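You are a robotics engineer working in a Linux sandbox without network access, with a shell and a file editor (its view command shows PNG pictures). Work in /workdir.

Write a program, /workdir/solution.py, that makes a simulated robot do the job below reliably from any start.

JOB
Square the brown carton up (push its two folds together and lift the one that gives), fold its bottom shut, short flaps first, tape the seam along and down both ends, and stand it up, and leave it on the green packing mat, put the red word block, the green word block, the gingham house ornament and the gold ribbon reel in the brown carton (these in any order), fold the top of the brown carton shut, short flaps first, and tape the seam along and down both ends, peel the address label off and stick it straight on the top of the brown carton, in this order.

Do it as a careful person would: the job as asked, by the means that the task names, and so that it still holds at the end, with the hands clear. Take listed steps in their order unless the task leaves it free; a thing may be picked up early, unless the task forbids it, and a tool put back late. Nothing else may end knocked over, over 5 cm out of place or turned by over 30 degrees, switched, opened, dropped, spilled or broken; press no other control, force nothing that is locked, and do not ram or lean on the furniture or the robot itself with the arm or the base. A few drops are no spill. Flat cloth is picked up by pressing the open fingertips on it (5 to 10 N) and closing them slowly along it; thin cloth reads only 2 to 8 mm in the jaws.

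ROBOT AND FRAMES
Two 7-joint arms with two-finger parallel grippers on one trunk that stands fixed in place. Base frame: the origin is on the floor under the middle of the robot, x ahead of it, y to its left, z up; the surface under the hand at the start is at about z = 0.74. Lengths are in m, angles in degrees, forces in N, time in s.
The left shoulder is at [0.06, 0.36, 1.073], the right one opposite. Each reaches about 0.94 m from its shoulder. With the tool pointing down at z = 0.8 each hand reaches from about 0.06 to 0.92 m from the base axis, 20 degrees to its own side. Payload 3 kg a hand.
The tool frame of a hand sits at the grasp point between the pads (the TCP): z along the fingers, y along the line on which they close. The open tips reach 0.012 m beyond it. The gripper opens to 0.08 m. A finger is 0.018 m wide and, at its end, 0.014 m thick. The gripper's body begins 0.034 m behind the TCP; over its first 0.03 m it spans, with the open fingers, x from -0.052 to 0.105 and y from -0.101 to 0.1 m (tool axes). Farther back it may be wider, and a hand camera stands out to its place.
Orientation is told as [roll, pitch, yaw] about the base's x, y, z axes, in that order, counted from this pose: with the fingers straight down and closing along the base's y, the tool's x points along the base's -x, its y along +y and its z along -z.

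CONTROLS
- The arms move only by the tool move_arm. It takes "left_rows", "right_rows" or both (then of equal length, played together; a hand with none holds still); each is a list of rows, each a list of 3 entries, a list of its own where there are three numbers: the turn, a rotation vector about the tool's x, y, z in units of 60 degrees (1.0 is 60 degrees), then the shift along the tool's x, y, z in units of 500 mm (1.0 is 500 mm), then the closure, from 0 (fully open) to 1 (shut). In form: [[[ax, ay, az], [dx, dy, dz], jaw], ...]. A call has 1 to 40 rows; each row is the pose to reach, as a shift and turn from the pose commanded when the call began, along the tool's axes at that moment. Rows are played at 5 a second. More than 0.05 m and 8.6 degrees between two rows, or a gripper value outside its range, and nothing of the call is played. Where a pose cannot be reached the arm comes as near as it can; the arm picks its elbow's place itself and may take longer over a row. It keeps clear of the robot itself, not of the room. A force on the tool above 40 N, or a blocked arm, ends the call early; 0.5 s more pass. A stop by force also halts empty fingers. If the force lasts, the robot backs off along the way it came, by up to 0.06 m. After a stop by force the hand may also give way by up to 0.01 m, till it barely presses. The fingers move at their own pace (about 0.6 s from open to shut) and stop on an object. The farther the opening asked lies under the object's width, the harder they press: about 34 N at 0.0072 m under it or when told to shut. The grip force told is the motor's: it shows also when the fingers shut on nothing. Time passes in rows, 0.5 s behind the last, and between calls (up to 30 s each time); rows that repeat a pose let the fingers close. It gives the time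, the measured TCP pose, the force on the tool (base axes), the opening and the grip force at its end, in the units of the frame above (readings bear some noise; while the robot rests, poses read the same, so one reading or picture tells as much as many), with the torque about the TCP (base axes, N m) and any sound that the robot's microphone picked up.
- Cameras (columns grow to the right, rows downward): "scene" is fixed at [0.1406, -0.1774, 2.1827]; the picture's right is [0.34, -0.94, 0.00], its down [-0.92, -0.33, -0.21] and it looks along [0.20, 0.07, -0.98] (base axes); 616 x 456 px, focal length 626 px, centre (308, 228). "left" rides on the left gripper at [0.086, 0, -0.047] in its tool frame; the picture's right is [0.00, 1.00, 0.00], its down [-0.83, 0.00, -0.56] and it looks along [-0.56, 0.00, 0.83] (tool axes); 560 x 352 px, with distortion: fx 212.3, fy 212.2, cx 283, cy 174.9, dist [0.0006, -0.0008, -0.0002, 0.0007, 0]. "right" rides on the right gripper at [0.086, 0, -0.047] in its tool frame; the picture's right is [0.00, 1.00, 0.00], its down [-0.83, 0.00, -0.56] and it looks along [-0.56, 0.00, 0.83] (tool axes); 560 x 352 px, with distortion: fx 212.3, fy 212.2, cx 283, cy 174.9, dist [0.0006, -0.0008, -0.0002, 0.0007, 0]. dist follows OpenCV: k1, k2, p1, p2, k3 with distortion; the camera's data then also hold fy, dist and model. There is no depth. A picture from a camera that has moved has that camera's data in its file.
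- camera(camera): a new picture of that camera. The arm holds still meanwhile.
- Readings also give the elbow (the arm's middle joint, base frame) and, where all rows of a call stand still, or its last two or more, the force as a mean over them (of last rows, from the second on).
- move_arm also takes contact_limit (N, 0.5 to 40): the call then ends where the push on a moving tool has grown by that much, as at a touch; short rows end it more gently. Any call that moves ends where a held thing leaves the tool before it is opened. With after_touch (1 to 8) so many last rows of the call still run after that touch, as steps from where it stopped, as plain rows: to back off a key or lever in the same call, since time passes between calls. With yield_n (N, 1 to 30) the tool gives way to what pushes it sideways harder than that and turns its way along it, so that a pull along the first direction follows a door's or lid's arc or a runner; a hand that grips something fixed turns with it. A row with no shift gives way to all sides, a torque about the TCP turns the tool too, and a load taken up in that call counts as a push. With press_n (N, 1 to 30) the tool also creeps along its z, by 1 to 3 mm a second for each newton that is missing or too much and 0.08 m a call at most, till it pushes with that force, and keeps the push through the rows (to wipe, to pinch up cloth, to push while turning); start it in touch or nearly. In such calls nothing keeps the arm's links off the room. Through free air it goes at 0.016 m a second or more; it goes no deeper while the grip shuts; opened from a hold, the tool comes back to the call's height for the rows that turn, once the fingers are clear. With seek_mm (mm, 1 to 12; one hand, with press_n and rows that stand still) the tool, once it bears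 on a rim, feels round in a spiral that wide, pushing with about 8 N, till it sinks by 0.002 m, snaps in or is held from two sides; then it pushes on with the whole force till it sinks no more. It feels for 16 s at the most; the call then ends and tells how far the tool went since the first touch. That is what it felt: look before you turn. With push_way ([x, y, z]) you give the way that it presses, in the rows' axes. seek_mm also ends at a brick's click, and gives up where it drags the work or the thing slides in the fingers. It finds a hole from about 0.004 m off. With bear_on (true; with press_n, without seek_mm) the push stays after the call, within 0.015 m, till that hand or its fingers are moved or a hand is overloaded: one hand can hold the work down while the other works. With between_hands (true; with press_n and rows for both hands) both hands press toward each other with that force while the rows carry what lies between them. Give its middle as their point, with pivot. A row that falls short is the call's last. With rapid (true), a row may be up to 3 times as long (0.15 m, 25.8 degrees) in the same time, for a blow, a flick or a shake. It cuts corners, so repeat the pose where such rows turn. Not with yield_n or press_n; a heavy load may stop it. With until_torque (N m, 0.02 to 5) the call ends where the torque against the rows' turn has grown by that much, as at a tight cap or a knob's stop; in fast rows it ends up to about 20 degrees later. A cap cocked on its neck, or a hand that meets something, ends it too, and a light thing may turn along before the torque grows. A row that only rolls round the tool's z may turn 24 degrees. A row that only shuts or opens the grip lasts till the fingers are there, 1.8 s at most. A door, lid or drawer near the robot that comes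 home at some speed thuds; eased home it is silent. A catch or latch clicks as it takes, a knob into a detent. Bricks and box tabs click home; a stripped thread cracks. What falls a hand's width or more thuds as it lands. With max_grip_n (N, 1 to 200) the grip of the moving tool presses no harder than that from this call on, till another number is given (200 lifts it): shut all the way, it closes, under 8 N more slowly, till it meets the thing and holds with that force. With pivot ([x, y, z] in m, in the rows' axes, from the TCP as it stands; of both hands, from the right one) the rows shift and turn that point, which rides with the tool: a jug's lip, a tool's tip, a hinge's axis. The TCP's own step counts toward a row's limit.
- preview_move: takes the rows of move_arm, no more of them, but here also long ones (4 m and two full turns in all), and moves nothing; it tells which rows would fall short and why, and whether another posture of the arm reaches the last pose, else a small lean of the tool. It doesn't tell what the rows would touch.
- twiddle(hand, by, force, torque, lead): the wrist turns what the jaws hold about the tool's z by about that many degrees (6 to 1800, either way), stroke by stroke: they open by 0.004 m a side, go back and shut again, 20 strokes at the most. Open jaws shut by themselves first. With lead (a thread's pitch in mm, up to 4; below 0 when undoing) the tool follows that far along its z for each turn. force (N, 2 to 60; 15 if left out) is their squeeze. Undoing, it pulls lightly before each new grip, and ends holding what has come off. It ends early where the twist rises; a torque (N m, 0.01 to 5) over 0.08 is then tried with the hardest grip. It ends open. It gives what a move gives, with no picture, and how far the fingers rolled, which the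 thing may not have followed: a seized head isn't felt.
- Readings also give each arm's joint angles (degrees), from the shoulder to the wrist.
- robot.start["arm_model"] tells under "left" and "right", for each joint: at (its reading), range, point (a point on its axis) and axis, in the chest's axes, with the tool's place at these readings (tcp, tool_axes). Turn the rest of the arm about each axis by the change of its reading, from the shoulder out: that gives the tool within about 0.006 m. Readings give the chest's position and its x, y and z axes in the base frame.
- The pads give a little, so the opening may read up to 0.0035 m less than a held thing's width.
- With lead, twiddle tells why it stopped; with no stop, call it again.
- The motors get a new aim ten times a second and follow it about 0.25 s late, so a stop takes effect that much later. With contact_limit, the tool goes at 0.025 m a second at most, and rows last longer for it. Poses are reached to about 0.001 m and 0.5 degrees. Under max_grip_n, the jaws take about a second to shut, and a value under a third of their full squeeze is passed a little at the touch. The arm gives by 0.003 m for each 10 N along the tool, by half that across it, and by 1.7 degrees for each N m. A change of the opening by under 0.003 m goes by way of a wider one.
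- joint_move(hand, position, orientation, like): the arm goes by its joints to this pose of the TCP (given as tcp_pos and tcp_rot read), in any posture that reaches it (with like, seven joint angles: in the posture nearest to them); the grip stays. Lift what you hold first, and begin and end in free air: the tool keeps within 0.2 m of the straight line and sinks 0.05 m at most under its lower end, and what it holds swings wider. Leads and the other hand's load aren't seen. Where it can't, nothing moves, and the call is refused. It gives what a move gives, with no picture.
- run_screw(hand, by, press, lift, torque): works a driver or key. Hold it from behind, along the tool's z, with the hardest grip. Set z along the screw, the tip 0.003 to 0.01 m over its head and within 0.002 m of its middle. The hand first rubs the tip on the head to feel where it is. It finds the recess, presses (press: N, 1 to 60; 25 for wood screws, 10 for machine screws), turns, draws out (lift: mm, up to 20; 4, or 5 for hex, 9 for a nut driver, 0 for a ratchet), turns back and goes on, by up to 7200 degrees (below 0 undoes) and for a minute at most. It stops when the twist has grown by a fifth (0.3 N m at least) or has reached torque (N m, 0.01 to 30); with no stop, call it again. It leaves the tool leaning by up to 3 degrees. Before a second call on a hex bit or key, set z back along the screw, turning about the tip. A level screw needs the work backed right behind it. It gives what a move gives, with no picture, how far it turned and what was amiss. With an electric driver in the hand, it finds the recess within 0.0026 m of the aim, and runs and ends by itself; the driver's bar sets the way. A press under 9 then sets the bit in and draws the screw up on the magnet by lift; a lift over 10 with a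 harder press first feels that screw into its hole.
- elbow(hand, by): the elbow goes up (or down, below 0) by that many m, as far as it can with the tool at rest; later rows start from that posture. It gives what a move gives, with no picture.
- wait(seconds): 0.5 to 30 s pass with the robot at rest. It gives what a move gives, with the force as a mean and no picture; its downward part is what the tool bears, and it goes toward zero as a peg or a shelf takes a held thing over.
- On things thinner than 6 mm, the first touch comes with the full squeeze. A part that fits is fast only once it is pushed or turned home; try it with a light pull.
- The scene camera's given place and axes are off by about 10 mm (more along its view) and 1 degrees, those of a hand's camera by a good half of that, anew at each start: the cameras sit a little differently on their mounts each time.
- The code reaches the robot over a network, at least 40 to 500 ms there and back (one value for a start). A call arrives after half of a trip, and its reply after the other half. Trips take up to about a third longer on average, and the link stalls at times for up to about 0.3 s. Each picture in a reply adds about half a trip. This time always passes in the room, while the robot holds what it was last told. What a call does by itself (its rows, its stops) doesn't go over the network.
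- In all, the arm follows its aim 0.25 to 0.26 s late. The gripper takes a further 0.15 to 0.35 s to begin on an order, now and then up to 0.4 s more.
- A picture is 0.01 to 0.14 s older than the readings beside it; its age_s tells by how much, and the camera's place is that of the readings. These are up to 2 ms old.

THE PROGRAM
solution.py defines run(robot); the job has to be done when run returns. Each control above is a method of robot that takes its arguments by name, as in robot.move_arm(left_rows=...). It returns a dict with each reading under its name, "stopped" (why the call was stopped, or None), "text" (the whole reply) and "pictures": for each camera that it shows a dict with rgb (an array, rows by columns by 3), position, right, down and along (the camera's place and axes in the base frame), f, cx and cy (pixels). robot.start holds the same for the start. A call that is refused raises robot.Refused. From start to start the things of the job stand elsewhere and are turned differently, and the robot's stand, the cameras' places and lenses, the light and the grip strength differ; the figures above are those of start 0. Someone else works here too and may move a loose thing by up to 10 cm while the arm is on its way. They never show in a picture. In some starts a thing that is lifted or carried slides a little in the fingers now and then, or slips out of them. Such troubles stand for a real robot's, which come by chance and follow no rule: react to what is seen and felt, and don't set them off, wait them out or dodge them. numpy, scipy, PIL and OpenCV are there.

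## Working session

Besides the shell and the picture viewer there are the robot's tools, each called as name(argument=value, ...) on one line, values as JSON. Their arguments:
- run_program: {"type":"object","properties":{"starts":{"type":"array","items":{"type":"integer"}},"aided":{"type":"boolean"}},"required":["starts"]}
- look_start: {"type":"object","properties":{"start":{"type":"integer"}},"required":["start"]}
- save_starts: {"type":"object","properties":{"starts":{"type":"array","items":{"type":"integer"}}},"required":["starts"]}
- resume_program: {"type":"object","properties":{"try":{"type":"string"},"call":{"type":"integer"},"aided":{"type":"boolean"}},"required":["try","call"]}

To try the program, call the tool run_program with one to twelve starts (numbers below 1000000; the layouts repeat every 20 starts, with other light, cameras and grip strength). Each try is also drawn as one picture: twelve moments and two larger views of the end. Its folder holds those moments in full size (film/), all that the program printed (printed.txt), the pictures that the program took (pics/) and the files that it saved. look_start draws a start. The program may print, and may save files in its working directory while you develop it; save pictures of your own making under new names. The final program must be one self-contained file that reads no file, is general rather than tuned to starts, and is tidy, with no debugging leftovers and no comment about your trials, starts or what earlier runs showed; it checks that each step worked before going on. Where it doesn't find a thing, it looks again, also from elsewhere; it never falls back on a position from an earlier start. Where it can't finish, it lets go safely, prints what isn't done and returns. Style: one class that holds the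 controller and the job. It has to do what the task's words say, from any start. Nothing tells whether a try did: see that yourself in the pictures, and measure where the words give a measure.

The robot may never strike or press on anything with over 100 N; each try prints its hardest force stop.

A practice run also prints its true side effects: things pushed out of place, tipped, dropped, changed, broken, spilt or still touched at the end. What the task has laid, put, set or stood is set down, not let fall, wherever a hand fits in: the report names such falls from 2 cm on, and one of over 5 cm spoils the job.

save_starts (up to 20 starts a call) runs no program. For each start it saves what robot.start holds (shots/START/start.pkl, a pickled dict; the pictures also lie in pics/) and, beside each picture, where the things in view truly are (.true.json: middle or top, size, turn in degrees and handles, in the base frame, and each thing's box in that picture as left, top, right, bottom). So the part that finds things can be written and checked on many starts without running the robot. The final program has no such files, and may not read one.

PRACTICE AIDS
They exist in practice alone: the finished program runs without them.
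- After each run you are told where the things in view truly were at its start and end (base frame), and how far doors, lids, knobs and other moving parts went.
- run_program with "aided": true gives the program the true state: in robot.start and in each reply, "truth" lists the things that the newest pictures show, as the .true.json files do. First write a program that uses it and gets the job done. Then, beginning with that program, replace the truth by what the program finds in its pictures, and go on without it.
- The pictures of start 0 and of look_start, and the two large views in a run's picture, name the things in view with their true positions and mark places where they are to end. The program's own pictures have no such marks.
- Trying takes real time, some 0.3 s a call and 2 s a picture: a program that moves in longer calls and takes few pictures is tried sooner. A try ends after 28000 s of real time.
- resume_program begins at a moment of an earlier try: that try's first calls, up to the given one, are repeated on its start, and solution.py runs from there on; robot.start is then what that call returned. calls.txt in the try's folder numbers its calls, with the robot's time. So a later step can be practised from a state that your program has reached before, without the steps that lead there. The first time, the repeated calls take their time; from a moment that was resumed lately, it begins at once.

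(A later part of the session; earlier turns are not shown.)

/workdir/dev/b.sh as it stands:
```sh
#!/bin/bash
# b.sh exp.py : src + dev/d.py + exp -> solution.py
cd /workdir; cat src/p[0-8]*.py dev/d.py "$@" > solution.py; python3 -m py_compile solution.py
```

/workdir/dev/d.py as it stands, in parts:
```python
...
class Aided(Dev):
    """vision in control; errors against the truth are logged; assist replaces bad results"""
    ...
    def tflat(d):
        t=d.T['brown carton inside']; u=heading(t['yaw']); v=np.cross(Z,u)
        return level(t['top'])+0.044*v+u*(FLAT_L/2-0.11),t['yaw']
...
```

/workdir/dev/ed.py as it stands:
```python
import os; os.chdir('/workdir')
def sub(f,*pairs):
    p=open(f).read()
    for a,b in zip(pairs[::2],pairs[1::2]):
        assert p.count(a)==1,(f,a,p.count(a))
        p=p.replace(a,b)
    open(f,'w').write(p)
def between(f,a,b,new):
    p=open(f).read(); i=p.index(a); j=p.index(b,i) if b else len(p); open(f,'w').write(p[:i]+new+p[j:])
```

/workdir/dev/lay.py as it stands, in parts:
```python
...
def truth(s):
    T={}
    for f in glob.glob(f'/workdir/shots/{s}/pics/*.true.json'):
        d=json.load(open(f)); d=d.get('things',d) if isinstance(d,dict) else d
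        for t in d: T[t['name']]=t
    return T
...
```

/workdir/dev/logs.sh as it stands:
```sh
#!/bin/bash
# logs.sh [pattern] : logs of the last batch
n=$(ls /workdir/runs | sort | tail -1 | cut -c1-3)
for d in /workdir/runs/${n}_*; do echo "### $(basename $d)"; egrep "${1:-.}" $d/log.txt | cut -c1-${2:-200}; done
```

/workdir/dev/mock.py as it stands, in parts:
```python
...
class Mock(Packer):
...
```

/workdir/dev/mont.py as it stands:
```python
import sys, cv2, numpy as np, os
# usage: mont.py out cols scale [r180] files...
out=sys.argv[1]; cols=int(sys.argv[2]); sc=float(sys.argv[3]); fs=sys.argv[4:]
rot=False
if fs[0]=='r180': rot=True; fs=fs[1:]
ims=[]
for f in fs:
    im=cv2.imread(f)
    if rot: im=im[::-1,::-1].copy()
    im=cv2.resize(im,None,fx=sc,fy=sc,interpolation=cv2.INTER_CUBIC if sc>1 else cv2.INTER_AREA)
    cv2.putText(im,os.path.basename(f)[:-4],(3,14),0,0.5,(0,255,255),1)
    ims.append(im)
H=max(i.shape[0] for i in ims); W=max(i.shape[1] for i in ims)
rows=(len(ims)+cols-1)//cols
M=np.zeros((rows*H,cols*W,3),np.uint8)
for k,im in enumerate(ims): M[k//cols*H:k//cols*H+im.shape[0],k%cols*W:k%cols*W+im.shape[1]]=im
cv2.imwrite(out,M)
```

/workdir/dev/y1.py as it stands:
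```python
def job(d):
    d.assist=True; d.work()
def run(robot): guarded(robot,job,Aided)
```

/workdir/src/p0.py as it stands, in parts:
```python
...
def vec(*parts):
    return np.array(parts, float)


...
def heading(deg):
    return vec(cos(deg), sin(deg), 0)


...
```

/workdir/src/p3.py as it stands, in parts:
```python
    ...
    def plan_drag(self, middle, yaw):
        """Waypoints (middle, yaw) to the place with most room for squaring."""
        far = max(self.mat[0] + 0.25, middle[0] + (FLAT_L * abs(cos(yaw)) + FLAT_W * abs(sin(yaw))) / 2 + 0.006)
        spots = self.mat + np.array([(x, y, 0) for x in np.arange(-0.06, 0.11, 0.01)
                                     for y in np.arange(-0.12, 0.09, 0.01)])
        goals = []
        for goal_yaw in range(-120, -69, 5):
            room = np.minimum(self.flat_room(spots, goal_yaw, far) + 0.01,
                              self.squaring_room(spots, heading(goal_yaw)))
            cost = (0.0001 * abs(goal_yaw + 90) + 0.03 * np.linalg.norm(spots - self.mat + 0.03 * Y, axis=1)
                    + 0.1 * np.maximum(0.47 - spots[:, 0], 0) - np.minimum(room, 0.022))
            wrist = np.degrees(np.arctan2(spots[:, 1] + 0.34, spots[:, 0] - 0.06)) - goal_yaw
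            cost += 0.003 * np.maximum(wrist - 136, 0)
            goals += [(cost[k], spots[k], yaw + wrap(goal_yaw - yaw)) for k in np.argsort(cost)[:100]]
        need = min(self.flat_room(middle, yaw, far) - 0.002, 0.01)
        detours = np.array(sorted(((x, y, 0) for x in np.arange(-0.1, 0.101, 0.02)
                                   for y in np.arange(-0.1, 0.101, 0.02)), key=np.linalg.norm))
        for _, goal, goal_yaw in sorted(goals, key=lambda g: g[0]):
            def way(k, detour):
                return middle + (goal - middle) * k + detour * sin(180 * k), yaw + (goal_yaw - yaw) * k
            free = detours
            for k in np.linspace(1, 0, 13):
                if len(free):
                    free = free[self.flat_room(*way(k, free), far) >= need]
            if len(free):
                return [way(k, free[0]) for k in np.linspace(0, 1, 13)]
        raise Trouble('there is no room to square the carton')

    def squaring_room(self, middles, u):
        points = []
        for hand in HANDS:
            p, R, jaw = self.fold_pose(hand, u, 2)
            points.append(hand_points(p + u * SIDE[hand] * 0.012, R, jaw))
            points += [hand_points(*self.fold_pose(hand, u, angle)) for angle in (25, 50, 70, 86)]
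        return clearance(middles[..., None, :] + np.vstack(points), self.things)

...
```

```bash
cd /workdir; PYTHONPATH=dev python3 - <<'E'
from ed import *
sub('src/p3.py',"""            wrist = np.degrees(np.arctan2(spots[:, 1] + 0.34, spots[:, 0] - 0.06)) - goal_yaw
            cost += 0.003 * np.maximum(wrist - 136, 0)
""","""            twist = np.degrees(np.arctan2(spots[:, 1] + 0.34, spots[:, 0] - 0.06)) - goal_yaw
            reach = np.linalg.norm(spots + 0.233 * heading(goal_yaw) - (0.06, -0.36, 0), axis=1)
            cost += 0.003 * np.maximum(twist - 136, 0) + 0.5 * np.maximum(0.315 - reach, 0)
""")
E
dev/b.sh dev/y1.py; cd dev; cat > m8.py <<'E'
from mock import *
def go(l):
    m=Mock(l); c,y=Aided.tflat(m); o=[]
    for k in range(2):
        w=m.plan_drag(c,y); g,gy=w[-1]; room=m.squaring_room(g,heading(gy)); o.append('(%.3f %.3f) %d room %.0f reach %.3f'%(*g[:2],gy,room*1000,np.linalg.norm(g+0.233*heading(gy)-(0.06,-0.36,0))))
        if room>=0.01: break
        p,a=m.things['tape gun']; m.things['tape gun']=(vec(p[0],min(p[1]-.03,m.mat[1]-.37),0),a)
    print(l,m.mat[:2],c[:2].round(3),int(y),*o)
for l in range(20): go(l)
E
OMP_NUM_THREADS=1 python3 m8.py
```

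```text
0 [ 0.466 -0.185] [ 0.472 -0.227] -80 (0.536 -0.185) -80 room 18 reach 0.519
1 [ 0.466 -0.185] [ 0.418 -0.233] -73 (0.406 -0.185) -100 room 9 reach 0.310 (0.466 -0.215) -80 room 21 reach 0.454
2 [ 0.516 -0.135] [ 0.467 -0.199] -106 (0.486 -0.135) -90 room 23 reach 0.426
3 [ 0.516 -0.235] [ 0.578 -0.258] -58 (0.516 -0.265) -105 room 24 reach 0.417
4 [ 0.566 -0.185] [ 0.484 -0.202] -86 (0.556 -0.205) -120 room 23 reach 0.382
5 [ 0.466 -0.135] [ 0.45  -0.093] -56 (0.476 -0.115) -90 room 26 reach 0.416
6 [ 0.466 -0.185] [ 0.538 -0.18 ] -58 (0.466 -0.175) -90 room 14 reach 0.409
7 [ 0.466 -0.085] [ 0.384 -0.167] -86 (0.446 -0.085) -85 room 2 reach 0.409 (0.436 -0.155) -105 room 19 reach 0.316
8 [ 0.516 -0.085] [ 0.535 -0.147] -66 (0.506 -0.115) -105 room 24 reach 0.386
9 [ 0.516 -0.085] [ 0.623 -0.078] -91 (0.596 -0.055) -85 room -8 reach 0.561 (0.616 -0.105) -85 room 22 reach 0.577
10 [ 0.566 -0.185] [ 0.624 -0.174] 6 (0.546 -0.225) -115 room 24 reach 0.395
11 [ 0.566 -0.185] [ 0.603 -0.169] -147 (0.536 -0.245) -120 room 5 reach 0.370 (0.536 -0.255) -120 room 24 reach 0.372
12 [ 0.566 -0.085] [ 0.58  -0.119] -73 (0.546 -0.095) -90 room 24 reach 0.487
13 [ 0.466 -0.185] [ 0.46  -0.185] -90 (0.446 -0.165) -85 room 15 reach 0.408
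14 [ 0.466 -0.135] [ 0.447 -0.133] -101 (0.416 -0.155) -100 room 17 reach 0.316
15 [ 0.466 -0.135] [ 0.453 -0.127] -104 (0.416 -0.155) -100 room 17 reach 0.316
16 [ 0.466 -0.235] [ 0.537 -0.27 ] -113 (0.486 -0.245) -105 room 23 reach 0.382
17 [ 0.466 -0.135] [ 0.388 -0.183] -86 (0.476 -0.145) -110 room 22 reach 0.336
18 [ 0.466 -0.185] [ 0.538 -0.214] -71 (0.436 -0.205) -80 room 10 reach 0.423 (0.486 -0.265) -120 room 23 reach 0.327
19 [ 0.566 -0.185] [ 0.514 -0.174] -90 (0.506 -0.205) -100 room 22 reach 0.412
```

run_program(starts=[47,51,61,54], aided=true)

```text
start 47: the program ran to its end; ended at 1427 s after 710 calls; force stops 0; side effects: order label does not stay where it was left; picture: runs/062_start47/film.png
truly, at the start (base frame, m): brown carton middle [0.38, -0.091, 0.742], turned -86.0 degrees; green packing mat top [0.466, -0.085, 0.74], turned -90.0 degrees; red word block middle [0.359, 0.167, 0.758], turned 104.0 degrees; brown carton inside top [0.335, -0.094, 0.818], turned -86.0 degrees; green word block middle [0.338, 0.36, 0.758], turned 61.0 degrees; gingham house ornament middle [0.483, 0.135, 0.751], turned 5.0 degrees; gold ribbon reel middle [0.427, 0.279, 0.754], turned 76.0 degrees; address label middle [0.578, 0.225, 0.815], turned -94.0 degrees; label feeder middle [0.616, 0.223, 0.777], turned -94.0 degrees; brown carton back top flap middle [0.48, -0.234, 0.751], turned to 0.0 degrees (shut 90.0, open 0.0); carton leaflet middle [0.822, -0.058, 0.873], turned -92.0 degrees; brown carton front top flap middle [0.468, -0.084, 0.742], turned to 0.0 degrees (shut 90.0, open 0.0); brown carton left top flap middle [0.462, -0.05, 0.748], turned to 0.0 degrees (shut 90.0, open 0.0); brown carton back wall middle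 [0.391, -0.24, 0.751], turned to 178.0 degrees (shut 90.0, open 0.0); brown carton left wall middle [0.377, -0.056, 0.748], turned to 2.0 degrees (shut 90.0, open 0.0); red tape gun middle [0.479, -0.423, 0.769], turned -2.0 degrees
truly, at the end (base frame, m): brown carton middle [0.578, -0.125, 0.792], turned -89.0 degrees; address label middle [0.616, 0.026, 0.983], turned 126.0 degrees; brown carton left top flap middle [0.5, -0.051, 0.838], turned to 92.0 degrees (shut 90.0, open 0.0); brown carton front top flap middle [0.54, -0.125, 0.843], turned to 90.4 degrees (shut 90.0, open 0.0); brown carton left wall middle [0.5, -0.013, 0.792], turned to 90.5 degrees (shut 90.0, open 0.0); brown carton back top flap middle [0.463, -0.125, 0.843], turned to 90.4 degrees (shut 90.0, open 0.0); brown carton right top flap middle [0.502, -0.199, 0.838], turned to 91.7 degrees (shut 90.0, open 0.0); carton leaflet middle [0.822, -0.058, 0.873], turned -92.0 degrees; brown carton back wall middle [0.424, -0.125, 0.792], turned to 89.5 degrees (shut 90.0, open 0.0); brown carton right wall middle [0.502, -0.237, 0.792], turned to 90.5 degrees (shut 90.0, open 0.0); label feeder middle [0.616, 0.223, 0.777], turned -94.0 degrees; red tape gun middle [0.473, -0.424, 0.769], turned -1.0 degrees; red t-shirt middle [0.427, -0.762, 0.762], its own corners (two of the hem, then the upper outer ends) [[0.483, -0.717, 0.756], [0.48, -0.749, 0.741], [0.423, -0.734, 0.741], [0.48, -0.866, 0.741]], the middle of its top edge [0.392, -0.778, 0.744], 23% lying open
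truly, parts that move: brown carton back top flap turns from 90 (shut) to 0 (open) degrees: 0 at the start, -84.3 to 90.4 on the way, 90.4 at the end; brown carton front top flap turns from 90 (shut) to 0 (open) degrees: 0 at the start, -85.4 to 90.4 on the way, 90.4 at the end; brown carton left top flap turns from 90 (shut) to 0 (open) degrees: 0 at the start, -85.6 to 155.3 on the way, 92 at the end; brown carton back wall turns from 90 (shut) to 0 (open) degrees: 178 at the start, 45 to 178 on the way, 89.5 at the end; brown carton left wall turns from 90 (shut) to 0 (open) degrees: 2 at the start, 2 to 135 on the way, 90.5 at the end; brown carton back bottom flap turns from 90 (shut) to 0 (open) degrees: 0 at the start, -84.9 to 90.4 on the way, 90 at the end; brown carton left bottom flap turns from 90 (shut) to 0 (open) degrees: 0 at the start, 0 to 155.1 on the way, 89.7 at the end; brown carton front bottom flap turns from 90 (shut) to 0 (open) degrees: 0 at the start, -86.3 to 90.4 on the way, 90 at the end
Trying again, because the red word block is not in the hand.
Trying again, because the left arm cannot get there: it found no way there; nothing moved.
Trying again, because the label feeder is not seen.
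Trying again, because the label feeder is not seen.
Stopped, because the label feeder is not seen. Not done: stick the label on, press the label down.

start 51: the program ran to its end; ended at 927 s after 482 calls; force stops 0; side effects: none; picture: runs/062_start51/film.png
truly, at the start (base frame, m): green packing mat top [0.566, -0.185, 0.74], turned -90.0 degrees; red word block middle [0.44, 0.097, 0.758], turned 170.0 degrees; brown carton inside top [0.642, -0.091, 0.818], turned -147.0 degrees; green word block middle [0.432, 0.179, 0.758], turned -26.0 degrees; gingham house ornament middle [0.454, -0.003, 0.751], turned 96.0 degrees; gold ribbon reel middle [0.646, 0.231, 0.754], turned -152.0 degrees; address label middle [0.684, 0.115, 0.815], turned -90.0 degrees; brown carton back wall middle [0.54, -0.209, 0.751], turned to 178.0 degrees (shut 90.0, open 0.0); brown carton back top flap middle [0.588, -0.284, 0.751], turned to 0.0 degrees (shut 90.0, open 0.0); brown carton back bottom flap middle [0.492, -0.134, 0.751], turned to 0.0 degrees (shut 90.0, open 0.0); brown carton right bottom flap middle [0.464, -0.157, 0.744], turned to -0.0 degrees (shut 90.0, open 0.0); label feeder middle [0.722, 0.115, 0.777], turned -90.0 degrees; brown carton front top flap middle [0.714, -0.203, 0.742], turned to 0.0 degrees (shut 90.0, open 0.0); brown carton left wall middle [0.695, -0.109, 0.748], turned to 2.0 degrees (shut 90.0, open 0.0); brown carton left top flap middle [0.741, -0.181, 0.748], turned to 0.0 degrees (shut 90.0, open 0.0); red tape gun middle [0.585, -0.488, 0.769], turned 6.0 degrees
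truly, at the end (base frame, m): brown carton middle [0.595, -0.255, 0.792], turned -86.0 degrees; green packing mat top [0.566, -0.185, 0.74], turned -90.0 degrees; red word block middle [0.58, 0.059, 0.758], turned -152.0 degrees; brown carton inside top [0.519, -0.26, 0.748], turned -86.0 degrees; green word block middle [0.432, 0.179, 0.758], turned -26.0 degrees; gingham house ornament middle [0.446, 0.046, 0.751], turned 89.0 degrees; gold ribbon reel middle [0.646, 0.231, 0.754], turned -152.0 degrees; address label middle [0.684, 0.115, 0.815], turned -90.0 degrees; label feeder middle [0.722, 0.115, 0.777], turned -90.0 degrees; brown carton left top flap middle [0.509, -0.122, 0.865], turned to -47.9 degrees (shut 90.0, open 0.0); brown carton right top flap middle [0.528, -0.401, 0.865], turned to -47.6 degrees (shut 90.0, open 0.0); brown carton left wall middle [0.512, -0.15, 0.792], turned to 88.5 degrees (shut 90.0, open 0.0); brown carton front top flap middle [0.623, -0.253, 0.869], turned to -47.6 degrees (shut 90.0, open 0.0); brown carton left bottom flap middle [0.515, -0.188, 0.746], turned to 90.0 degrees (shut 90.0, open 0.0); red tape gun middle [0.585, -0.489, 0.769], turned 7.0 degrees; brown carton right wall middle [0.525, -0.373, 0.792], turned to 88.5 degrees (shut 90.0, open 0.0)
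truly, parts that move: brown carton back wall turns from 90 (shut) to 0 (open) degrees: 178 at the start, 45 to 178 on the way, 91.5 at the end; brown carton back top flap turns from 90 (shut) to 0 (open) degrees: 0 at the start, -83.8 to 1.7 on the way, -46.3 at the end; brown carton back bottom flap turns from 90 (shut) to 0 (open) degrees: 0 at the start, -84.9 to 90.4 on the way, 90.1 at the end; brown carton right bottom flap turns from 90 (shut) to 0 (open) degrees: -0 at the start, -0.1 to 154.4 on the way, 90 at the end; brown carton front top flap turns from 90 (shut) to 0 (open) degrees: 0 at the start, -85.8 to 1.1 on the way, -47.6 at the end; brown carton left wall turns from 90 (shut) to 0 (open) degrees: 2 at the start, 2 to 135 on the way, 88.5 at the end; brown carton left top flap turns from 90 (shut) to 0 (open) degrees: 0 at the start, -86.2 to 0.5 on the way, -47.9 at the end; brown carton front bottom flap turns from 90 (shut) to 0 (open) degrees: 0 at the start, -85.6 to 90.4 on the way, 90.3 at the end
Trying again, because the left arm cannot get there: it found no way there; nothing moved.
Trying again, because the left arm cannot get there: it found no way there; nothing moved.
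Trying again, because the left arm cannot get there: it found no way there; nothing moved.
Stopped, because the left arm cannot get there: it found no way there; nothing moved. Not done: put the red word block in, put the green word block in, put the gingham house ornament in, put the gold ribbon reel in, fold its top shut, tape its top, leave it on the mat, stick the label on, press the label down.

start 61: the program ran to its end; ended at 87 s after 39 calls; force stops 0; side effects: none; picture: runs/062_start61/film.png
truly, at the start (base frame, m): brown carton middle [0.397, -0.161, 0.742], turned -73.0 degrees; green packing mat top [0.466, -0.185, 0.74], turned -90.0 degrees; red word block middle [0.34, 0.088, 0.758], turned -98.0 degrees; brown carton inside top [0.354, -0.174, 0.818], turned -73.0 degrees; green word block middle [0.342, 0.201, 0.758], turned 87.0 degrees; gingham house ornament middle [0.513, 0.035, 0.751], turned -8.0 degrees; gold ribbon reel middle [0.44, 0.174, 0.754], turned -46.0 degrees; address label middle [0.633, 0.122, 0.815], turned -73.0 degrees; label feeder middle [0.669, 0.134, 0.777], turned -73.0 degrees; brown carton back top flap middle [0.526, -0.278, 0.751], turned to 0.0 degrees (shut 90.0, open 0.0); brown carton back wall middle [0.441, -0.304, 0.751], turned to 178.0 degrees (shut 90.0, open 0.0); brown carton front top flap middle [0.482, -0.134, 0.742], turned to 0.0 degrees (shut 90.0, open 0.0); brown carton left top flap middle [0.468, -0.102, 0.748], turned to 0.0 degrees (shut 90.0, open 0.0); brown carton left wall middle [0.386, -0.127, 0.748], turned to 2.0 degrees (shut 90.0, open 0.0); brown carton back bottom flap middle [0.356, -0.33, 0.751], turned to 0.0 degrees (shut 90.0, open 0.0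); brown carton front bottom flap middle [0.312, -0.187, 0.742], turned to 0.0 degrees (shut 90.0, open 0.0)
truly, at the end (base frame, m): brown carton middle [0.397, -0.161, 0.742], turned -73.0 degrees; green packing mat top [0.466, -0.185, 0.74], turned -90.0 degrees; red word block middle [0.34, 0.088, 0.758], turned -98.0 degrees; brown carton inside top [0.354, -0.174, 0.818], turned -73.0 degrees; green word block middle [0.342, 0.201, 0.758], turned 87.0 degrees; gingham house ornament middle [0.513, 0.035, 0.751], turned -8.0 degrees; gold ribbon reel middle [0.44, 0.174, 0.754], turned -46.0 degrees; address label middle [0.633, 0.122, 0.815], turned -73.0 degrees; red tape gun middle [0.474, -0.601, 0.769], turned 8.0 degrees; red t-shirt middle [0.427, -0.862, 0.762], its own corners (two of the hem, then the upper outer ends) [[0.483, -0.817, 0.756], [0.48, -0.849, 0.741], [0.423, -0.834, 0.741], [0.48, -0.966, 0.741]], the middle of its top edge [0.392, -0.878, 0.744], 23% lying open; brown carton right wall middle [0.451, -0.338, 0.744], turned to 2.0 degrees (shut 90.0, open 0.0); brown carton back bottom flap middle [0.356, -0.33, 0.751], turned to 0.0 degrees (shut 90.0, open 0.0); brown carton back wall middle [0.441, -0.304, 0.751], turned to 178.0 degrees (shut 90.0, open 0.0); brown carton right top flap middle [0.532, -0.312, 0.744], turned to -0.0 degrees (shut 90.0, open 0.0); green t-shirt middle [0.671, -0.877, 0.762], its own corners (two of the hem, then the upper outer ends) [[0.615, -0.923, 0.756], [0.618, -0.891, 0.741], [0.674, -0.906, 0.741], [0.617, -0.774, 0.741]], the middle of its top edge [0.706, -0.861, 0.744], 23% lying open; brown carton back top flap middle [0.526, -0.278, 0.751], turned to 0.0 degrees (shut 90.0, open 0.0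)
truly, parts that move: brown carton back top flap turns from 90 (shut) to 0 (open) degrees: 0 at the start, 0 to 0 on the way, 0 at the end; brown carton back wall turns from 90 (shut) to 0 (open) degrees: 178 at the start, 178 to 178 on the way, 178 at the end; brown carton front top flap turns from 90 (shut) to 0 (open) degrees: 0 at the start, 0 to 0 on the way, 0 at the end; brown carton left top flap turns from 90 (shut) to 0 (open) degrees: 0 at the start, 0 to 0 on the way, 0 at the end; brown carton left wall turns from 90 (shut) to 0 (open) degrees: 2 at the start, 2 to 2 on the way, 2 at the end; brown carton back bottom flap turns from 90 (shut) to 0 (open) degrees: 0 at the start, 0 to 0 on the way, 0 at the end; brown carton front bottom flap turns from 90 (shut) to 0 (open) degrees: 0 at the start, 0 to 0 on the way, 0 at the end; brown carton left bottom flap turns from 90 (shut) to 0 (open) degrees: 0 at the start, 0 to 0 on the way, 0 at the end
Trying again, because the tape gun has slipped out of the hand.
Stopped, because a move was stopped: stopped in row 2 (right hand): the held thing left the tool; the commanded pose is now the measured one. Not done: square the carton up, turn it bottom up, fold its bottom shut, tape its bottom, stand it up, open its top, put the red word block in, put the green word block in, put the gingham house ornament in, put the gold ribbon reel in, fold its top shut, tape its top, leave it on the mat, stick the label on, press the label down.

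start 54: the program ran to its end; ended at 1390 s after 670 calls; force stops 0; side effects: order label is still touched; picture: runs/062_start54/film.png
truly, at the start (base frame, m): brown carton middle [0.462, -0.059, 0.742], turned -101.0 degrees; green packing mat top [0.466, -0.135, 0.74], turned -90.0 degrees; red word block middle [0.316, 0.148, 0.758], turned -96.0 degrees; brown carton inside top [0.418, -0.051, 0.818], turned -101.0 degrees; green word block middle [0.548, 0.292, 0.758], turned -4.0 degrees; gingham house ornament middle [0.421, 0.135, 0.751], turned 53.0 degrees; gold ribbon reel middle [0.346, 0.261, 0.754], turned -70.0 degrees; address label middle [0.584, 0.165, 0.815], turned -90.0 degrees; label feeder middle [0.622, 0.165, 0.777], turned -90.0 degrees; carton leaflet middle [0.835, -0.175, 0.873], turned -90.0 degrees; brown carton back top flap middle [0.52, -0.224, 0.751], turned to 0.0 degrees (shut 90.0, open 0.0); brown carton front top flap middle [0.549, -0.076, 0.742], turned to 0.0 degrees (shut 90.0, open 0.0); brown carton left top flap middle [0.552, -0.041, 0.748], turned to 0.0 degrees (shut 90.0, open 0.0); brown carton right top flap middle [0.51, -0.257, 0.744], turned to -0.0 degrees (shut 90.0, open 0.0); brown carton back wall middle [0.433, -0.207, 0.751], turned to 178.0 degrees (shut 90.0, open 0.0); brown carton left wall middle [0.469, -0.025, 0.748], turned to 2.0 degrees (shut 90.0, open 0.0)
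truly, at the end (base frame, m): brown carton middle [0.577, -0.16, 0.792], turned -91.0 degrees; address label middle [0.631, -0.092, 0.957], turned -96.0 degrees; brown carton front top flap middle [0.539, -0.159, 0.843], turned to 90.3 degrees (shut 90.0, open 0.0); brown carton left top flap middle [0.502, -0.086, 0.839], turned to 90.6 degrees (shut 90.0, open 0.0); brown carton back top flap middle [0.462, -0.16, 0.843], turned to 90.3 degrees (shut 90.0, open 0.0); brown carton right top flap middle [0.498, -0.233, 0.838], turned to 91.6 degrees (shut 90.0, open 0.0); brown carton left wall middle [0.502, -0.048, 0.792], turned to 88.8 degrees (shut 90.0, open 0.0); brown carton right wall middle [0.498, -0.272, 0.792], turned to 88.8 degrees (shut 90.0, open 0.0); carton leaflet middle [0.835, -0.175, 0.873], turned -90.0 degrees; brown carton back wall middle [0.423, -0.16, 0.792], turned to 91.2 degrees (shut 90.0, open 0.0); red tape gun middle [0.482, -0.437, 0.769], turned 6.0 degrees; label feeder middle [0.621, 0.165, 0.777], turned -90.0 degrees
truly, parts that move: brown carton back top flap turns from 90 (shut) to 0 (open) degrees: 0 at the start, -84.8 to 90.4 on the way, 90.3 at the end; brown carton front top flap turns from 90 (shut) to 0 (open) degrees: 0 at the start, -85.5 to 90.4 on the way, 90.3 at the end; brown carton left top flap turns from 90 (shut) to 0 (open) degrees: 0 at the start, -85.3 to 151.5 on the way, 90.6 at the end; brown carton right top flap turns from 90 (shut) to 0 (open) degrees: -0 at the start, -87.2 to 154.6 on the way, 91.6 at the end; brown carton back wall turns from 90 (shut) to 0 (open) degrees: 178 at the start, 45 to 178 on the way, 91.2 at the end; brown carton left wall turns from 90 (shut) to 0 (open) degrees: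 2 at the start, 2 to 95.3 on the way, 88.8 at the end; brown carton right wall turns from 90 (shut) to 0 (open) degrees: 2 at the start, 2 to 135 on the way, 88.8 at the end; brown carton left bottom flap turns from 90 (shut) to 0 (open) degrees: 0 at the start, 0 to 157.3 on the way, 89.7 at the end
Trying again, because the left arm cannot get there: it found no way there; nothing moved.
Trying again, because the label feeder is not seen.
Stopped, because a pose is out of reach. Not done: stick the label on, press the label down.
The hands are not clear, because a pose is out of reach.
```

```bash
cd /workdir; dev/logs.sh 'TROUBLE|EXC|END|!' 230
```

```text
### 062_start47
#285  ! heard: snap
#381 TROUBLE the red word block is not in the hand [('pack', 1235), ('lift', 1186), ('check_hold', 1550)] [37,18,0,147,-26,41,-13] [-13,-26,1,144,1,62,-13] bbf=90 bw=89 lbf=90 ltf=-47 lw=90 rtf=-47
#603  ! heard: snap
#646 TROUBLE the left arm cannot get there: it found no way there; nothing moved [('label', 1332), ('lay_label', 1292)] [32,-22,-24,159,-62,12,-208] [-12,-27,0,144,0,62,-12] btf=90 lbf=89 ltf=92 lw=90 rtf=91 rw=90
#667 TROUBLE the label feeder is not seen [('label', 1331), ('peel_label', 1254)] [29,44,9,63,4,88,36] [-12,-26,0,144,0,62,-12] btf=90 fbf=90 ftf=90 lbf=89 ltf=92 lw=90 rtf=91
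#687 TROUBLE the label feeder is not seen [('label', 1331), ('peel_label', 1254)] [29,45,9,63,5,88,36] [-13,-26,0,144,0,62,-13] btf=90 fbf=90 ftf=90 lbf=89 ltf=92 lw=90 rtf=91
#707 TROUBLE the label feeder is not seen [('label', 1331), ('peel_label', 1254)] [29,45,9,62,4,88,36] [-12,-26,0,144,0,62,-12] btf=90 fbf=90 ftf=90 lbf=89 ltf=92 lw=90 rtf=91
#710 END t=1427
### 062_start51
#283  ! heard: snap
#398 TROUBLE the left arm cannot get there: it found no way there; nothing moved [('pack', 1239), ('set_down', 1552), ('set_down', 1194)] [61,12,-29,124,-32,34,-96] [-27,-20,1,139,0,61,-26] btf=-46 ftf=-47 lbf=90 ltf=-47 lw=88 rtf
#423 TROUBLE the left arm cannot get there: it found no way there; nothing moved [('pack', 1239), ('set_down', 1552), ('set_down', 1194)] [61,13,-29,124,-32,35,-96] [-25,-20,0,139,0,62,-25] btf=-46 ftf=-47 lbf=90 ltf=-47 lw=88 rtf
#448 TROUBLE the left arm cannot get there: it found no way there; nothing moved [('pack', 1239), ('set_down', 1552), ('set_down', 1194)] [62,13,-30,123,-32,35,-95] [-26,-20,1,139,0,61,-26] btf=-46 ftf=-47 lbf=90 ltf=-47 lw=88 rtf
#473 TROUBLE the left arm cannot get there: it found no way there; nothing moved [('pack', 1239), ('set_down', 1552), ('set_down', 1194)] [61,12,-29,123,-32,37,-93] [-25,-20,-1,139,0,62,-25] btf=-46 ftf=-47 lbf=90 ltf=-47 lw=88 rt
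#482 END t=926
### 062_start54
#284  ! heard: snap
#604  ! heard: snap
#647 TROUBLE the left arm cannot get there: it found no way there; nothing moved [('label', 1332), ('lay_label', 1292)] [31,-15,-10,153,-58,16,-196] [-18,-24,0,142,0,62,-18] ftf=90 lbf=89 ltf=90 lw=88 rtf=91 rw=88
#668 TROUBLE the label feeder is not seen [('label', 1331), ('peel_label', 1254)] [36,63,9,31,3,100,41] [-19,-24,0,142,0,62,-19] btf=90 fbf=90 ftf=90 ltf=90 lw=88 rtf=91 rw=88
#669  ! left hand out of reach, approached as far as the arm can: row 2 (row 2: the arm is stretched; short by 0.008 m and 0.0 degrees)
#670  ! left hand out of reach, approached as far as the arm can: row 2 (row 2: the arm is stretched; short by 0.008 m and 0.0 degrees)
#670 END t=1389
### 062_start61
#34 TROUBLE the tape gun has slipped out of the hand [('square_up', 787)] [18,-24,0,142,0,62,17] [-29,17,11,147,79,0,-91] bw=178 rw=2
#35  ! stopped in row 2 (right hand): the held thing left the tool; the commanded pose is now the measured one
#39 END t=87
```

```bash
cd /workdir; cat runs/062_start61/log.txt | cut -c1-200; sed -n 26,39p runs/062_start61/calls.txt | tr '\n' ';'; python3 - <<'E'
import json
for l in open('/workdir/runs/062_start61/truth.jsonl'):
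    r=json.loads(l)
    if r['n']>=28: print(r['n'],r['t'],[(t.get('centre'),t['yaw'],t['tilt']) for t in r['truth'] if 'gun' in t['name']])
E
awk -F'[# ]' '$2>=190' runs/062_start47/log.txt | cut -c1-210 | head -90
```

```text
#0 == survey t=0
#15 cal 0.21 [-0.7,-0.5] [0.465,-0.186,0.]
#15 == square_up t=20
#19   flat 1.07 [0.423,-0.233] -72 err [4.7,-0.1] 1.0
#22   gun True 0.78 [0.398,-0.481] -7 err [-0.,-2.,1.]
#25   gun True 0.76 [0.397,-0.482] -7 err [-1.,-3.,1.]
#34 TROUBLE the tape gun has slipped out of the hand [('square_up', 787)] [18,-24,0,142,0,62,17] [-29,17,11,147,79,0,-91] bw=178 rw=2
#35  ! stopped in row 2 (right hand): the held thing left the tool; the commanded pose is now the measured one
#39 END t=87
26 64.2 s move_arm;27 66.8 s move_arm;28 68.5 s move_arm;29 70.3 s move_arm;30 71.7 s move_arm;31 74.6 s move_arm;32 75.8 s move_arm;33 76.7 s joint_move;34 79.3 s move_arm;35 80.4 s move_arm;36 81.8 s move_arm;37 83.4 s move_arm;38 84.9 s move_arm;39 87.2 s move_arm;28 68.5 [([0.493, -0.475, 0.769], -8.0, 0)]
29 70.3 [([0.493, -0.476, 0.769], -7.0, 0)]
30 71.7 [([0.491, -0.476, 0.788], -7.0, 0)]
31 74.6 [([0.491, -0.476, 1.098], -7.0, 0)]
32 75.8 [([0.49, -0.55, 1.099], -7.0, 0)]
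33 76.7 [([0.491, -0.55, 1.099], -7.0, 0)]
34 79.3 [([0.477, -0.599, 0.77], 9.0, 2)]
35 80.4 [([0.474, -0.601, 0.769], 8.0, 0)]
36 81.8 [([0.474, -0.601, 0.769], 8.0, 0)]
37 83.4 [([0.474, -0.601, 0.769], 8.0, 0)]
38 84.9 [([0.474, -0.601, 0.769], 8.0, 0)]
39 87.2 [([0.474, -0.601, 0.769], 8.0, 0)]
#193   carton 0.74 0.74 [0.538,-0.129] -144 moved [-2.,0.] [49, 50, 90, 85] err [-0.6,-1.3] 0.5 [49, 50, 91, 91] w90
#193 == tape t=409
#196   gun True 0.75 [0.384,-0.469] 0 err [1.,-1.,1.]
#199   gun True 0.79 [0.383,-0.469] 0 err [0.,-1.,1.]
#225   roller 214 1r 0r 0r 0r 2r 3r 5r 5r 5r 5r 5r 0.022 (array([-37.,  18.,  11.]), 90)
#247   roller 226 0r 1r 0r 1r 1r 0r 2r 8r 8r 5r 6r 7r 8r 3r 6r 7r 8r 7r 5r 7r 7r 0.022 (array([-37.,  17.,  11.]), 90)
#265   roller 249 7r 8r 9r 12r 10r 6r 8r 7r 8r 8r 8r 8r 6r 7r 7r 7r 0.022 (array([-37.,  17.,  11.]), 90)
#284   roller 269 1r 1r 1r 0r 0r 0r 3r 5r 5r 6r 4r 5r 7r 5r 6r 0.022 (array([-37.,  18.,  12.]), 90)
#285  ! heard: snap
#300   carton 0.61 0.61 [0.54,-0.129] -145 moved [1.,-2.] [104, 91, 84, 82] err [-0.4,-0.6] 0.8 [90, 90, 91, 91] w89
#300 == stand_up t=622
#316   carton 0.63 0.63 [0.491,-0.139] -90 moved [1.,1.] [96, 90, 84, 90] err [-0.1,1.4] -0.6 [90, 90, 91, 91] w89
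#332   carton 0.81 0.81 [0.491,-0.139] -90 moved [1.,1.] [-1, -9, -1, -3] err [1.4,1.] -0.1 [1, 1, 0, 0] w89
#348   carton 0.84 0.84 [0.511,-0.138] -90 moved [0.,2.] [0, -1, 0, -3] err [0.1,0.9] -0.3 [1, 1, 0, 0] w89
#348 == open_top t=730
#360   carton 0.93 0.93 [0.511,-0.14] -85 moved [0.,-1.] [-49, -46, -3, -2] err [0.6,-1.] 0.0 [-46, -47, 0, 0] w89
#372   carton 0.97 0.97 [0.511,-0.139] -85 moved [-0.,0.] [-48, -40, -50, -49] err [0.6,-0.4] 0.3 [-46, -47, -47, -47] w89
#372 == pack red word block t=778
#375   red True 1.91 [0.359,0.167] -72 err [0.,-0.,3.]
#378   red True 2.12 [0.359,0.166] -73 err [-0.,-1.,2.]
#381   hold 0.000 [59.,15.,49.] 0
#381 TROUBLE the red word block is not in the hand [('pack', 1235), ('lift', 1186), ('check_hold', 1550)] [37,18,0,147,-26,41,-13] [-13,-26,1,144,1,62,-13] bbf=90 bw=89 lbf=90 ltf=-47 lw=90 rtf=-47
#389   carton 0.98 0.98 [0.51,-0.138] -85 moved [0.,-0.] [-48, 38, -50, -49] err [0.4,-0.2] -0.1 [-46, -47, -47, -47] w89
#392   red True 2.06 [0.351,0.249] -75 err [-1.,1.,3.]
#395   red True 2.09 [0.351,0.248] -76 err [-1.,0.,2.]
#398   hold 0.040 [-15.,-0.,11.] 0
#400   hold 0.040 [-15.,0.,11.] 0
#406   set [31.,-1.,18.] -176.000 9
#410   carton 0.96 0.96 [0.511,-0.139] -85 moved [1.,-1.] [-49, -38, -50, -49] err [0.9,-0.7] 0.2 [-46, -47, -47, -47] w89
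#410 == pack green word block t=842
#413   green True 1.55 [0.337,0.361] 62 err [-1.,1.,1.]
#416   green True 1.71 [0.337,0.362] 63 err [-1.,2.,2.]
#419   hold 0.040 [-12.,-0.,13.] 0
#421   hold 0.040 [-12.,0.,14.] 0
#427   set [-21.,4.,18.] -164.000 6
#431   carton 0.95 0.95 [0.513,-0.144] -85 moved [3.,-6.] [-48, -38, -49, -50] err [0.5,0.1] 0.1 [-46, -47, -47, -47] w89
#431 == pack gingham house ornament t=880
#434   ornament True 1.76 [0.483,0.134] 95 err [-0.,-1.,0.]
#437   ornament True 1.92 [0.482,0.134] 95 err [-1.,-1.,0.]
#440   hold 0.049 [-2.,-0.,9.] 0
#442   hold 0.049 [-2.,-1.,8.] 0
#448   set [3.,4.,46.] -86.000 0
#452   carton 0.97 0.97 [0.513,-0.145] -85 moved [0.,0.] [-48, -38, -49, -49] err [0.5,-0.1] 0.1 [-46, -47, -47, -47] w89
#452 == pack gold ribbon reel t=918
#455   reel True 1.68 [0.427,0.28] 0 err [-0.,1.,0.]
#458   reel True 1.87 [0.427,0.279] 0 err [-0.,-0.,0.]
#461   hold 0.053 [-1.,0.,14.] 0
#463   hold 0.053 [-1.,-0.,14.] 0
#469   set [-0.,4.,70.] -40.000 0
#473   carton 0.94 0.94 [0.514,-0.145] -85 moved [1.,-0.] [-49, -39, -49, -49] err [0.9,-0.2] 0.3 [-46, -47, -47, -47] w89
#473 == fold_shut t=954
#485   carton 0.97 0.97 [0.514,-0.146] -84 moved [1.,-1.] [-49, -45, 93, 90] err [1.5,-1.3] 0.0 [-46, -47, 92, 91] w89
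#501   carton 1.00 1.00 [0.54,-0.131] -144 moved [0.,-1.] [-46, -49, 92, 90] err [-0.1,-0.8] -0.2 [-46, -47, 92, 91] w89
#513   carton 0.69 0.69 [0.54,-0.13] -143 moved [0.,-0.] [47, 49, 92, 87] err [0.,-0.4] 0.7 [48, 49, 92, 91] w89
#513 == tape t=1054
#516   gun True 0.78 [0.382,-0.439] 0 err [0.,-1.,0.]
#519   gun True 0.79 [0.381,-0.439] 0 err [-1.,-1.,0.]
#547   roller 534 0r 0r 0r 0r 2r 3r 4r 5r 4r 5r 6r 6r 5r 0.022 (array([-37.,  18.,  11.]), 90)
#567   roller 548 1r 0r 1r 0r 0r 0r 0r 7r 8r 6r 7r 7r 6r 5r 7r 7r 7r 7r 8r 0.022 (array([-37.,  17.,  11.]), 90)
#585   roller 569 8r 7r 7r 11r 8r 6r 8r 13r 9r 6r 8r 5r 6r 7r 7r 7r 0.022 (array([-37.,  17.,  11.]), 90)
#602   roller 589 1r 1r 0r 0r 0r 0r 2r 3r 6r 5r 6r 5r 5r 0.022 (array([-38.,  17.,  10.]), 90)
#603  ! heard: snap
#618   carton 0.59 0.59 [0.541,-0.131] -143 moved [1.,-2.] [104, 91, 84, 82] err [-0.7,0.1] 0.6 [90, 90, 92, 91] w89
#618 == put_on_mat t=1262
#634   carton 0.64 0.64 [0.501,-0.127] -89 moved [1.,-2.] [90, 85, 87, 87] err [-0.4,-2.3] 0.1 [90, 90, 92, 91] w89
#634 == label t=1294
#637   feeder True 1.40 [0.577,0.226] -4 err [-1.,1.,-1.]
#639   feeder True 1.45 [0.578,0.227] -3 err [0.,2.,0.]
#646 TROUBLE the left arm cannot get there: it found no way there; nothing moved [('label', 1332), ('lay_label', 1292)] [32,-22,-24,159,-62,12,-208] [-12,-27,0,144,0,62,-12] btf=90 lbf=89 ltf=92 lw=90 rtf=91 rw
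#654   carton 0.65 0.65 [0.501,-0.127] -89 moved [-0.,-2.] [90, 66, 83, 84] err [-0.4,-2.4] 0.2 [90, 90, 92, 91] w89
#657   feeder False 0.63 [0.481,0.383] 0 err None
#659   feeder False 0.57 [0.615,0.325] -10 err None
#661   feeder False 0.68 [0.736,0.127] -1 err None
#663   feeder False 0.50 [0.451,-0.079] 87 err None
#665   feeder False 0.64 [0.557,0.406] 0 err None
#667   feeder False 0.65 [0.729,-0.071] -6 err None
#667 TROUBLE the label feeder is not seen [('label', 1331), ('peel_label', 1254)] [29,44,9,63,4,88,36] [-12,-26,0,144,0,62,-12] btf=90 fbf=90 ftf=90 lbf=89 ltf=92 lw=90 rtf=91
#674   carton 0.66 0.66 [0.501,-0.127] -89 moved [-0.,-2.] [90, 66, 84, 85] err [-0.4,-2.2] 0.1 [90, 90, 92, 91] w89
#677   feeder False 0.63 [0.48,0.383] 0 err None
#679   feeder False 0.48 [0.621,0.317] 1 err None
#681   feeder False 0.69 [0.737,0.127] -1 err None
#683   feeder False 0.42 [0.673,0.095] 61 err None
#685   feeder False 0.64 [0.559,0.406] 0 err None
#687   feeder False 0.66 [0.729,-0.072] -6 err None
#687 TROUBLE the label feeder is not seen [('label', 1331), ('peel_label', 1254)] [29,45,9,63,5,88,36] [-13,-26,0,144,0,62,-13] btf=90 fbf=90 ftf=90 lbf=89 ltf=92 lw=90 rtf=91
#694   carton 0.69 0.69 [0.501,-0.127] -89 moved [0.,-2.] [90, 67, 84, 85] err [0.,-2.2] 0.2 [90, 90, 92, 91] w89
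#697   feeder False 0.63 [0.479,0.383] 0 err None
#699   feeder False 0.63 [0.379,0.397] 0 err None
#701   feeder False 0.68 [0.736,0.127] -2 err None
#703   feeder False 0.39 [0.539,0.161] 45 err None
```

```bash
cd /workdir; ls runs/062_start54/pics | wc -l; ls runs/062_start54/pics | sed -n '1,4p'; ls runs/062_start54 | grep -c '^p[0-9]'; find runs/062_start54 -name 'p63*' -o -name 'p31*' -o -name 'p33*'| sort | head -20;  awk -F'[# ]' '$2>=190' runs/062_start54/log.txt | egrep 'roller|set|hold|carton' | cut -c1-180
```

```text
174
000_left.json
000_left.png
000_right.json
000_right.png
168
runs/062_start54/p313_left.json
runs/062_start54/p313_left.png
runs/062_start54/p315_right.json
runs/062_start54/p315_right.png
runs/062_start54/p331_right.json
runs/062_start54/p331_right.png
runs/062_start54/p633_left.json
runs/062_start54/p633_left.png
runs/062_start54/p635_right.json
runs/062_start54/p635_right.png
runs/062_start54/p638_left.json
runs/062_start54/p638_left.png
#193   carton 0.69 0.69 [0.541,-0.129] -144 moved [1.,0.] [47, 52, 93, 86] err [2.3,1.] 0.3 [49, 50, 93, 90] w92
#226   roller 214 1r 0r 0r 2r 3r 4r 5r 5r 5r 4r 5r 5r 0.022 (array([-37.,  18.,  13.]), 90)
#244   roller 227 0r 0r 0r 0r 0r 2r 8r 7r 3r 6r 6r 7r 7r 7r 8r 5r 6r 0.022 (array([-38.,  18.,  12.]), 90)
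#265   roller 246 7r 7r 5r 7r 12r 8r 9r 8r 5r 8r 11r 5r 7r 8r 5r 6r 7r 5r 7r 0.022 (array([-38.,  18.,  13.]), 90)
#283   roller 269 0r 0r 0r 0r 0r 1r 5r 5r 5r 6r 6r 6r 5r 6r 0.022 (array([-38.,  17.,  12.]), 90)
#299   carton 0.60 0.60 [0.544,-0.133] -145 moved [5.,-3.] [104, 91, 88, 89] err [2.1,1.3] 0.7 [90, 90, 93, 91] w91
#315   carton 0.62 0.62 [0.493,-0.141] -88 moved [3.,-1.] [90, 90, 84, 84] err [0.6,-1.4] 0.3 [90, 90, 93, 91] w91
#331   carton 0.75 0.75 [0.492,-0.139] -90 moved [2.,1.] [1, -6, 0, 0] err [2.7,1.3] -0.3 [1, 1, 0, 0] w91
#347   carton 0.89 0.89 [0.517,-0.131] -90 moved [1.,4.] [1, 0, -1, -1] err [0.3,1.4] 0.6 [1, 1, 0, 0] w91
#359   carton 0.86 0.86 [0.518,-0.129] -85 moved [1.,3.] [-47, -44, 0, -1] err [0.8,2.] 0.2 [-47, -47, 0, 0] w91
#371   carton 0.93 0.93 [0.519,-0.129] -85 moved [2.,3.] [-47, -49, -47, -49] err [1.1,0.7] 0.6 [-47, -47, -47, -48] w91
#380   hold 0.040 [-15.,-0.,11.] 0
#382   hold 0.040 [-14.,-0.,11.] 0
#388   set [31.,-5.,18.] 3.000 9
#392   carton 0.95 0.95 [0.52,-0.129] -85 moved [1.,1.] [-47, -49, -47, -48] err [1.3,0.7] 0.6 [-47, -47, -47, -48] w91
#401   hold 0.040 [-7.,-0.,17.] 0
#403   hold 0.040 [-7.,0.,17.] 0
#409   set [-399.,-47.,11.] -34.000 0
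#417   hold 0.040 [-13.,0.,13.] 0
#419   hold 0.040 [-13.,-0.,14.] 0
#425   set [-24.,4.,17.] -165.000 6
#429   carton 0.93 0.93 [0.52,-0.133] -85 moved [2.,-3.] [-47, -47, -47, -48] err [1.1,-0.2] 0.5 [-47, -47, -47, -48] w91
#438   hold 0.049 [-0.,-0.,10.] 0
#440   hold 0.049 [-1.,1.,9.] 0
#446   set [-0.,5.,47.] -85.000 1
#450   carton 0.92 0.92 [0.521,-0.132] -85 moved [1.,0.] [-47, -47, -47, -48] err [1.4,-0.1] 0.4 [-47, -47, -47, -48] w91
#459   hold 0.052 [-2.,1.,15.] 0
#461   hold 0.052 [-2.,0.,15.] 0
#467   set [1.,4.,72.] 174.000 1
#471   carton 0.93 0.93 [0.52,-0.132] -85 moved [1.,0.] [-47, -47, -47, -48] err [1.3,0.] 0.4 [-47, -47, -47, -48] w91
#483   carton 0.94 0.94 [0.52,-0.131] -87 moved [1.,1.] [-47, -49, 88, 90] err [0.9,0.3] -0.0 [-47, -47, 90, 91] w91
#499   carton 0.93 0.93 [0.541,-0.129] -145 moved [1.,1.] [-45, -47, 90, 88] err [0.,0.3] 0.2 [-47, -47, 89, 91] w91
#511   carton 0.72 0.72 [0.541,-0.13] -145 moved [0.,-1.] [49, 50, 88, 87] err [0.,-0.1] 0.1 [50, 48, 89, 91] w91
#547   roller 532 0r 0r 0r 0r 1r 2r 4r 4r 5r 4r 5r 5r 5r 4r 5r 0.022 (array([-37.,  19.,  13.]), 90)
#566   roller 548 0r 0r 0r 0r 0r 1r 3r 8r 7r 6r 5r 6r 7r 6r 4r 6r 7r 8r 0.022 (array([-38.,  17.,  12.]), 90)
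#584   roller 568 8r 8r 8r 10r 11r 8r 9r 9r 5r 7r 7r 9r 8r 5r 7r 6r 0.022 (array([-38.,  18.,  13.]), 90)
#603   roller 588 0r 0r 0r 0r 1r 5r 5r 5r 5r 4r 5r 4r 6r 6r 5r 0.022 (array([-38.,  17.,  12.]), 90)
#619   carton 0.58 0.58 [0.541,-0.13] -145 moved [0.,0.] [104, 91, 86, 88] err [-0.6,0.4] 0.3 [90, 90, 91, 91] w91
#635   carton 0.62 0.62 [0.501,-0.16] -90 moved [1.,0.] [94, 90, 83, 84] err [0.6,0.3] 0.6 [90, 90, 90, 91] w91
#655   carton 0.66 0.66 [0.5,-0.159] -90 moved [0.,1.] [22, 10, 45, 84] err [0.3,0.5] 0.4 [90, 90, 90, 91] w91
```

```bash
cd /workdir; r=runs/062_start54; python3 dev/mont.py view/a.png 2 1.3 $r/p313_left.png $r/p315_right.png $r/p633_left.png $r/p635_right.png runs/062_start47/p632_left.png runs/062_start47/p634_right.png
```

```text
(no output)
```

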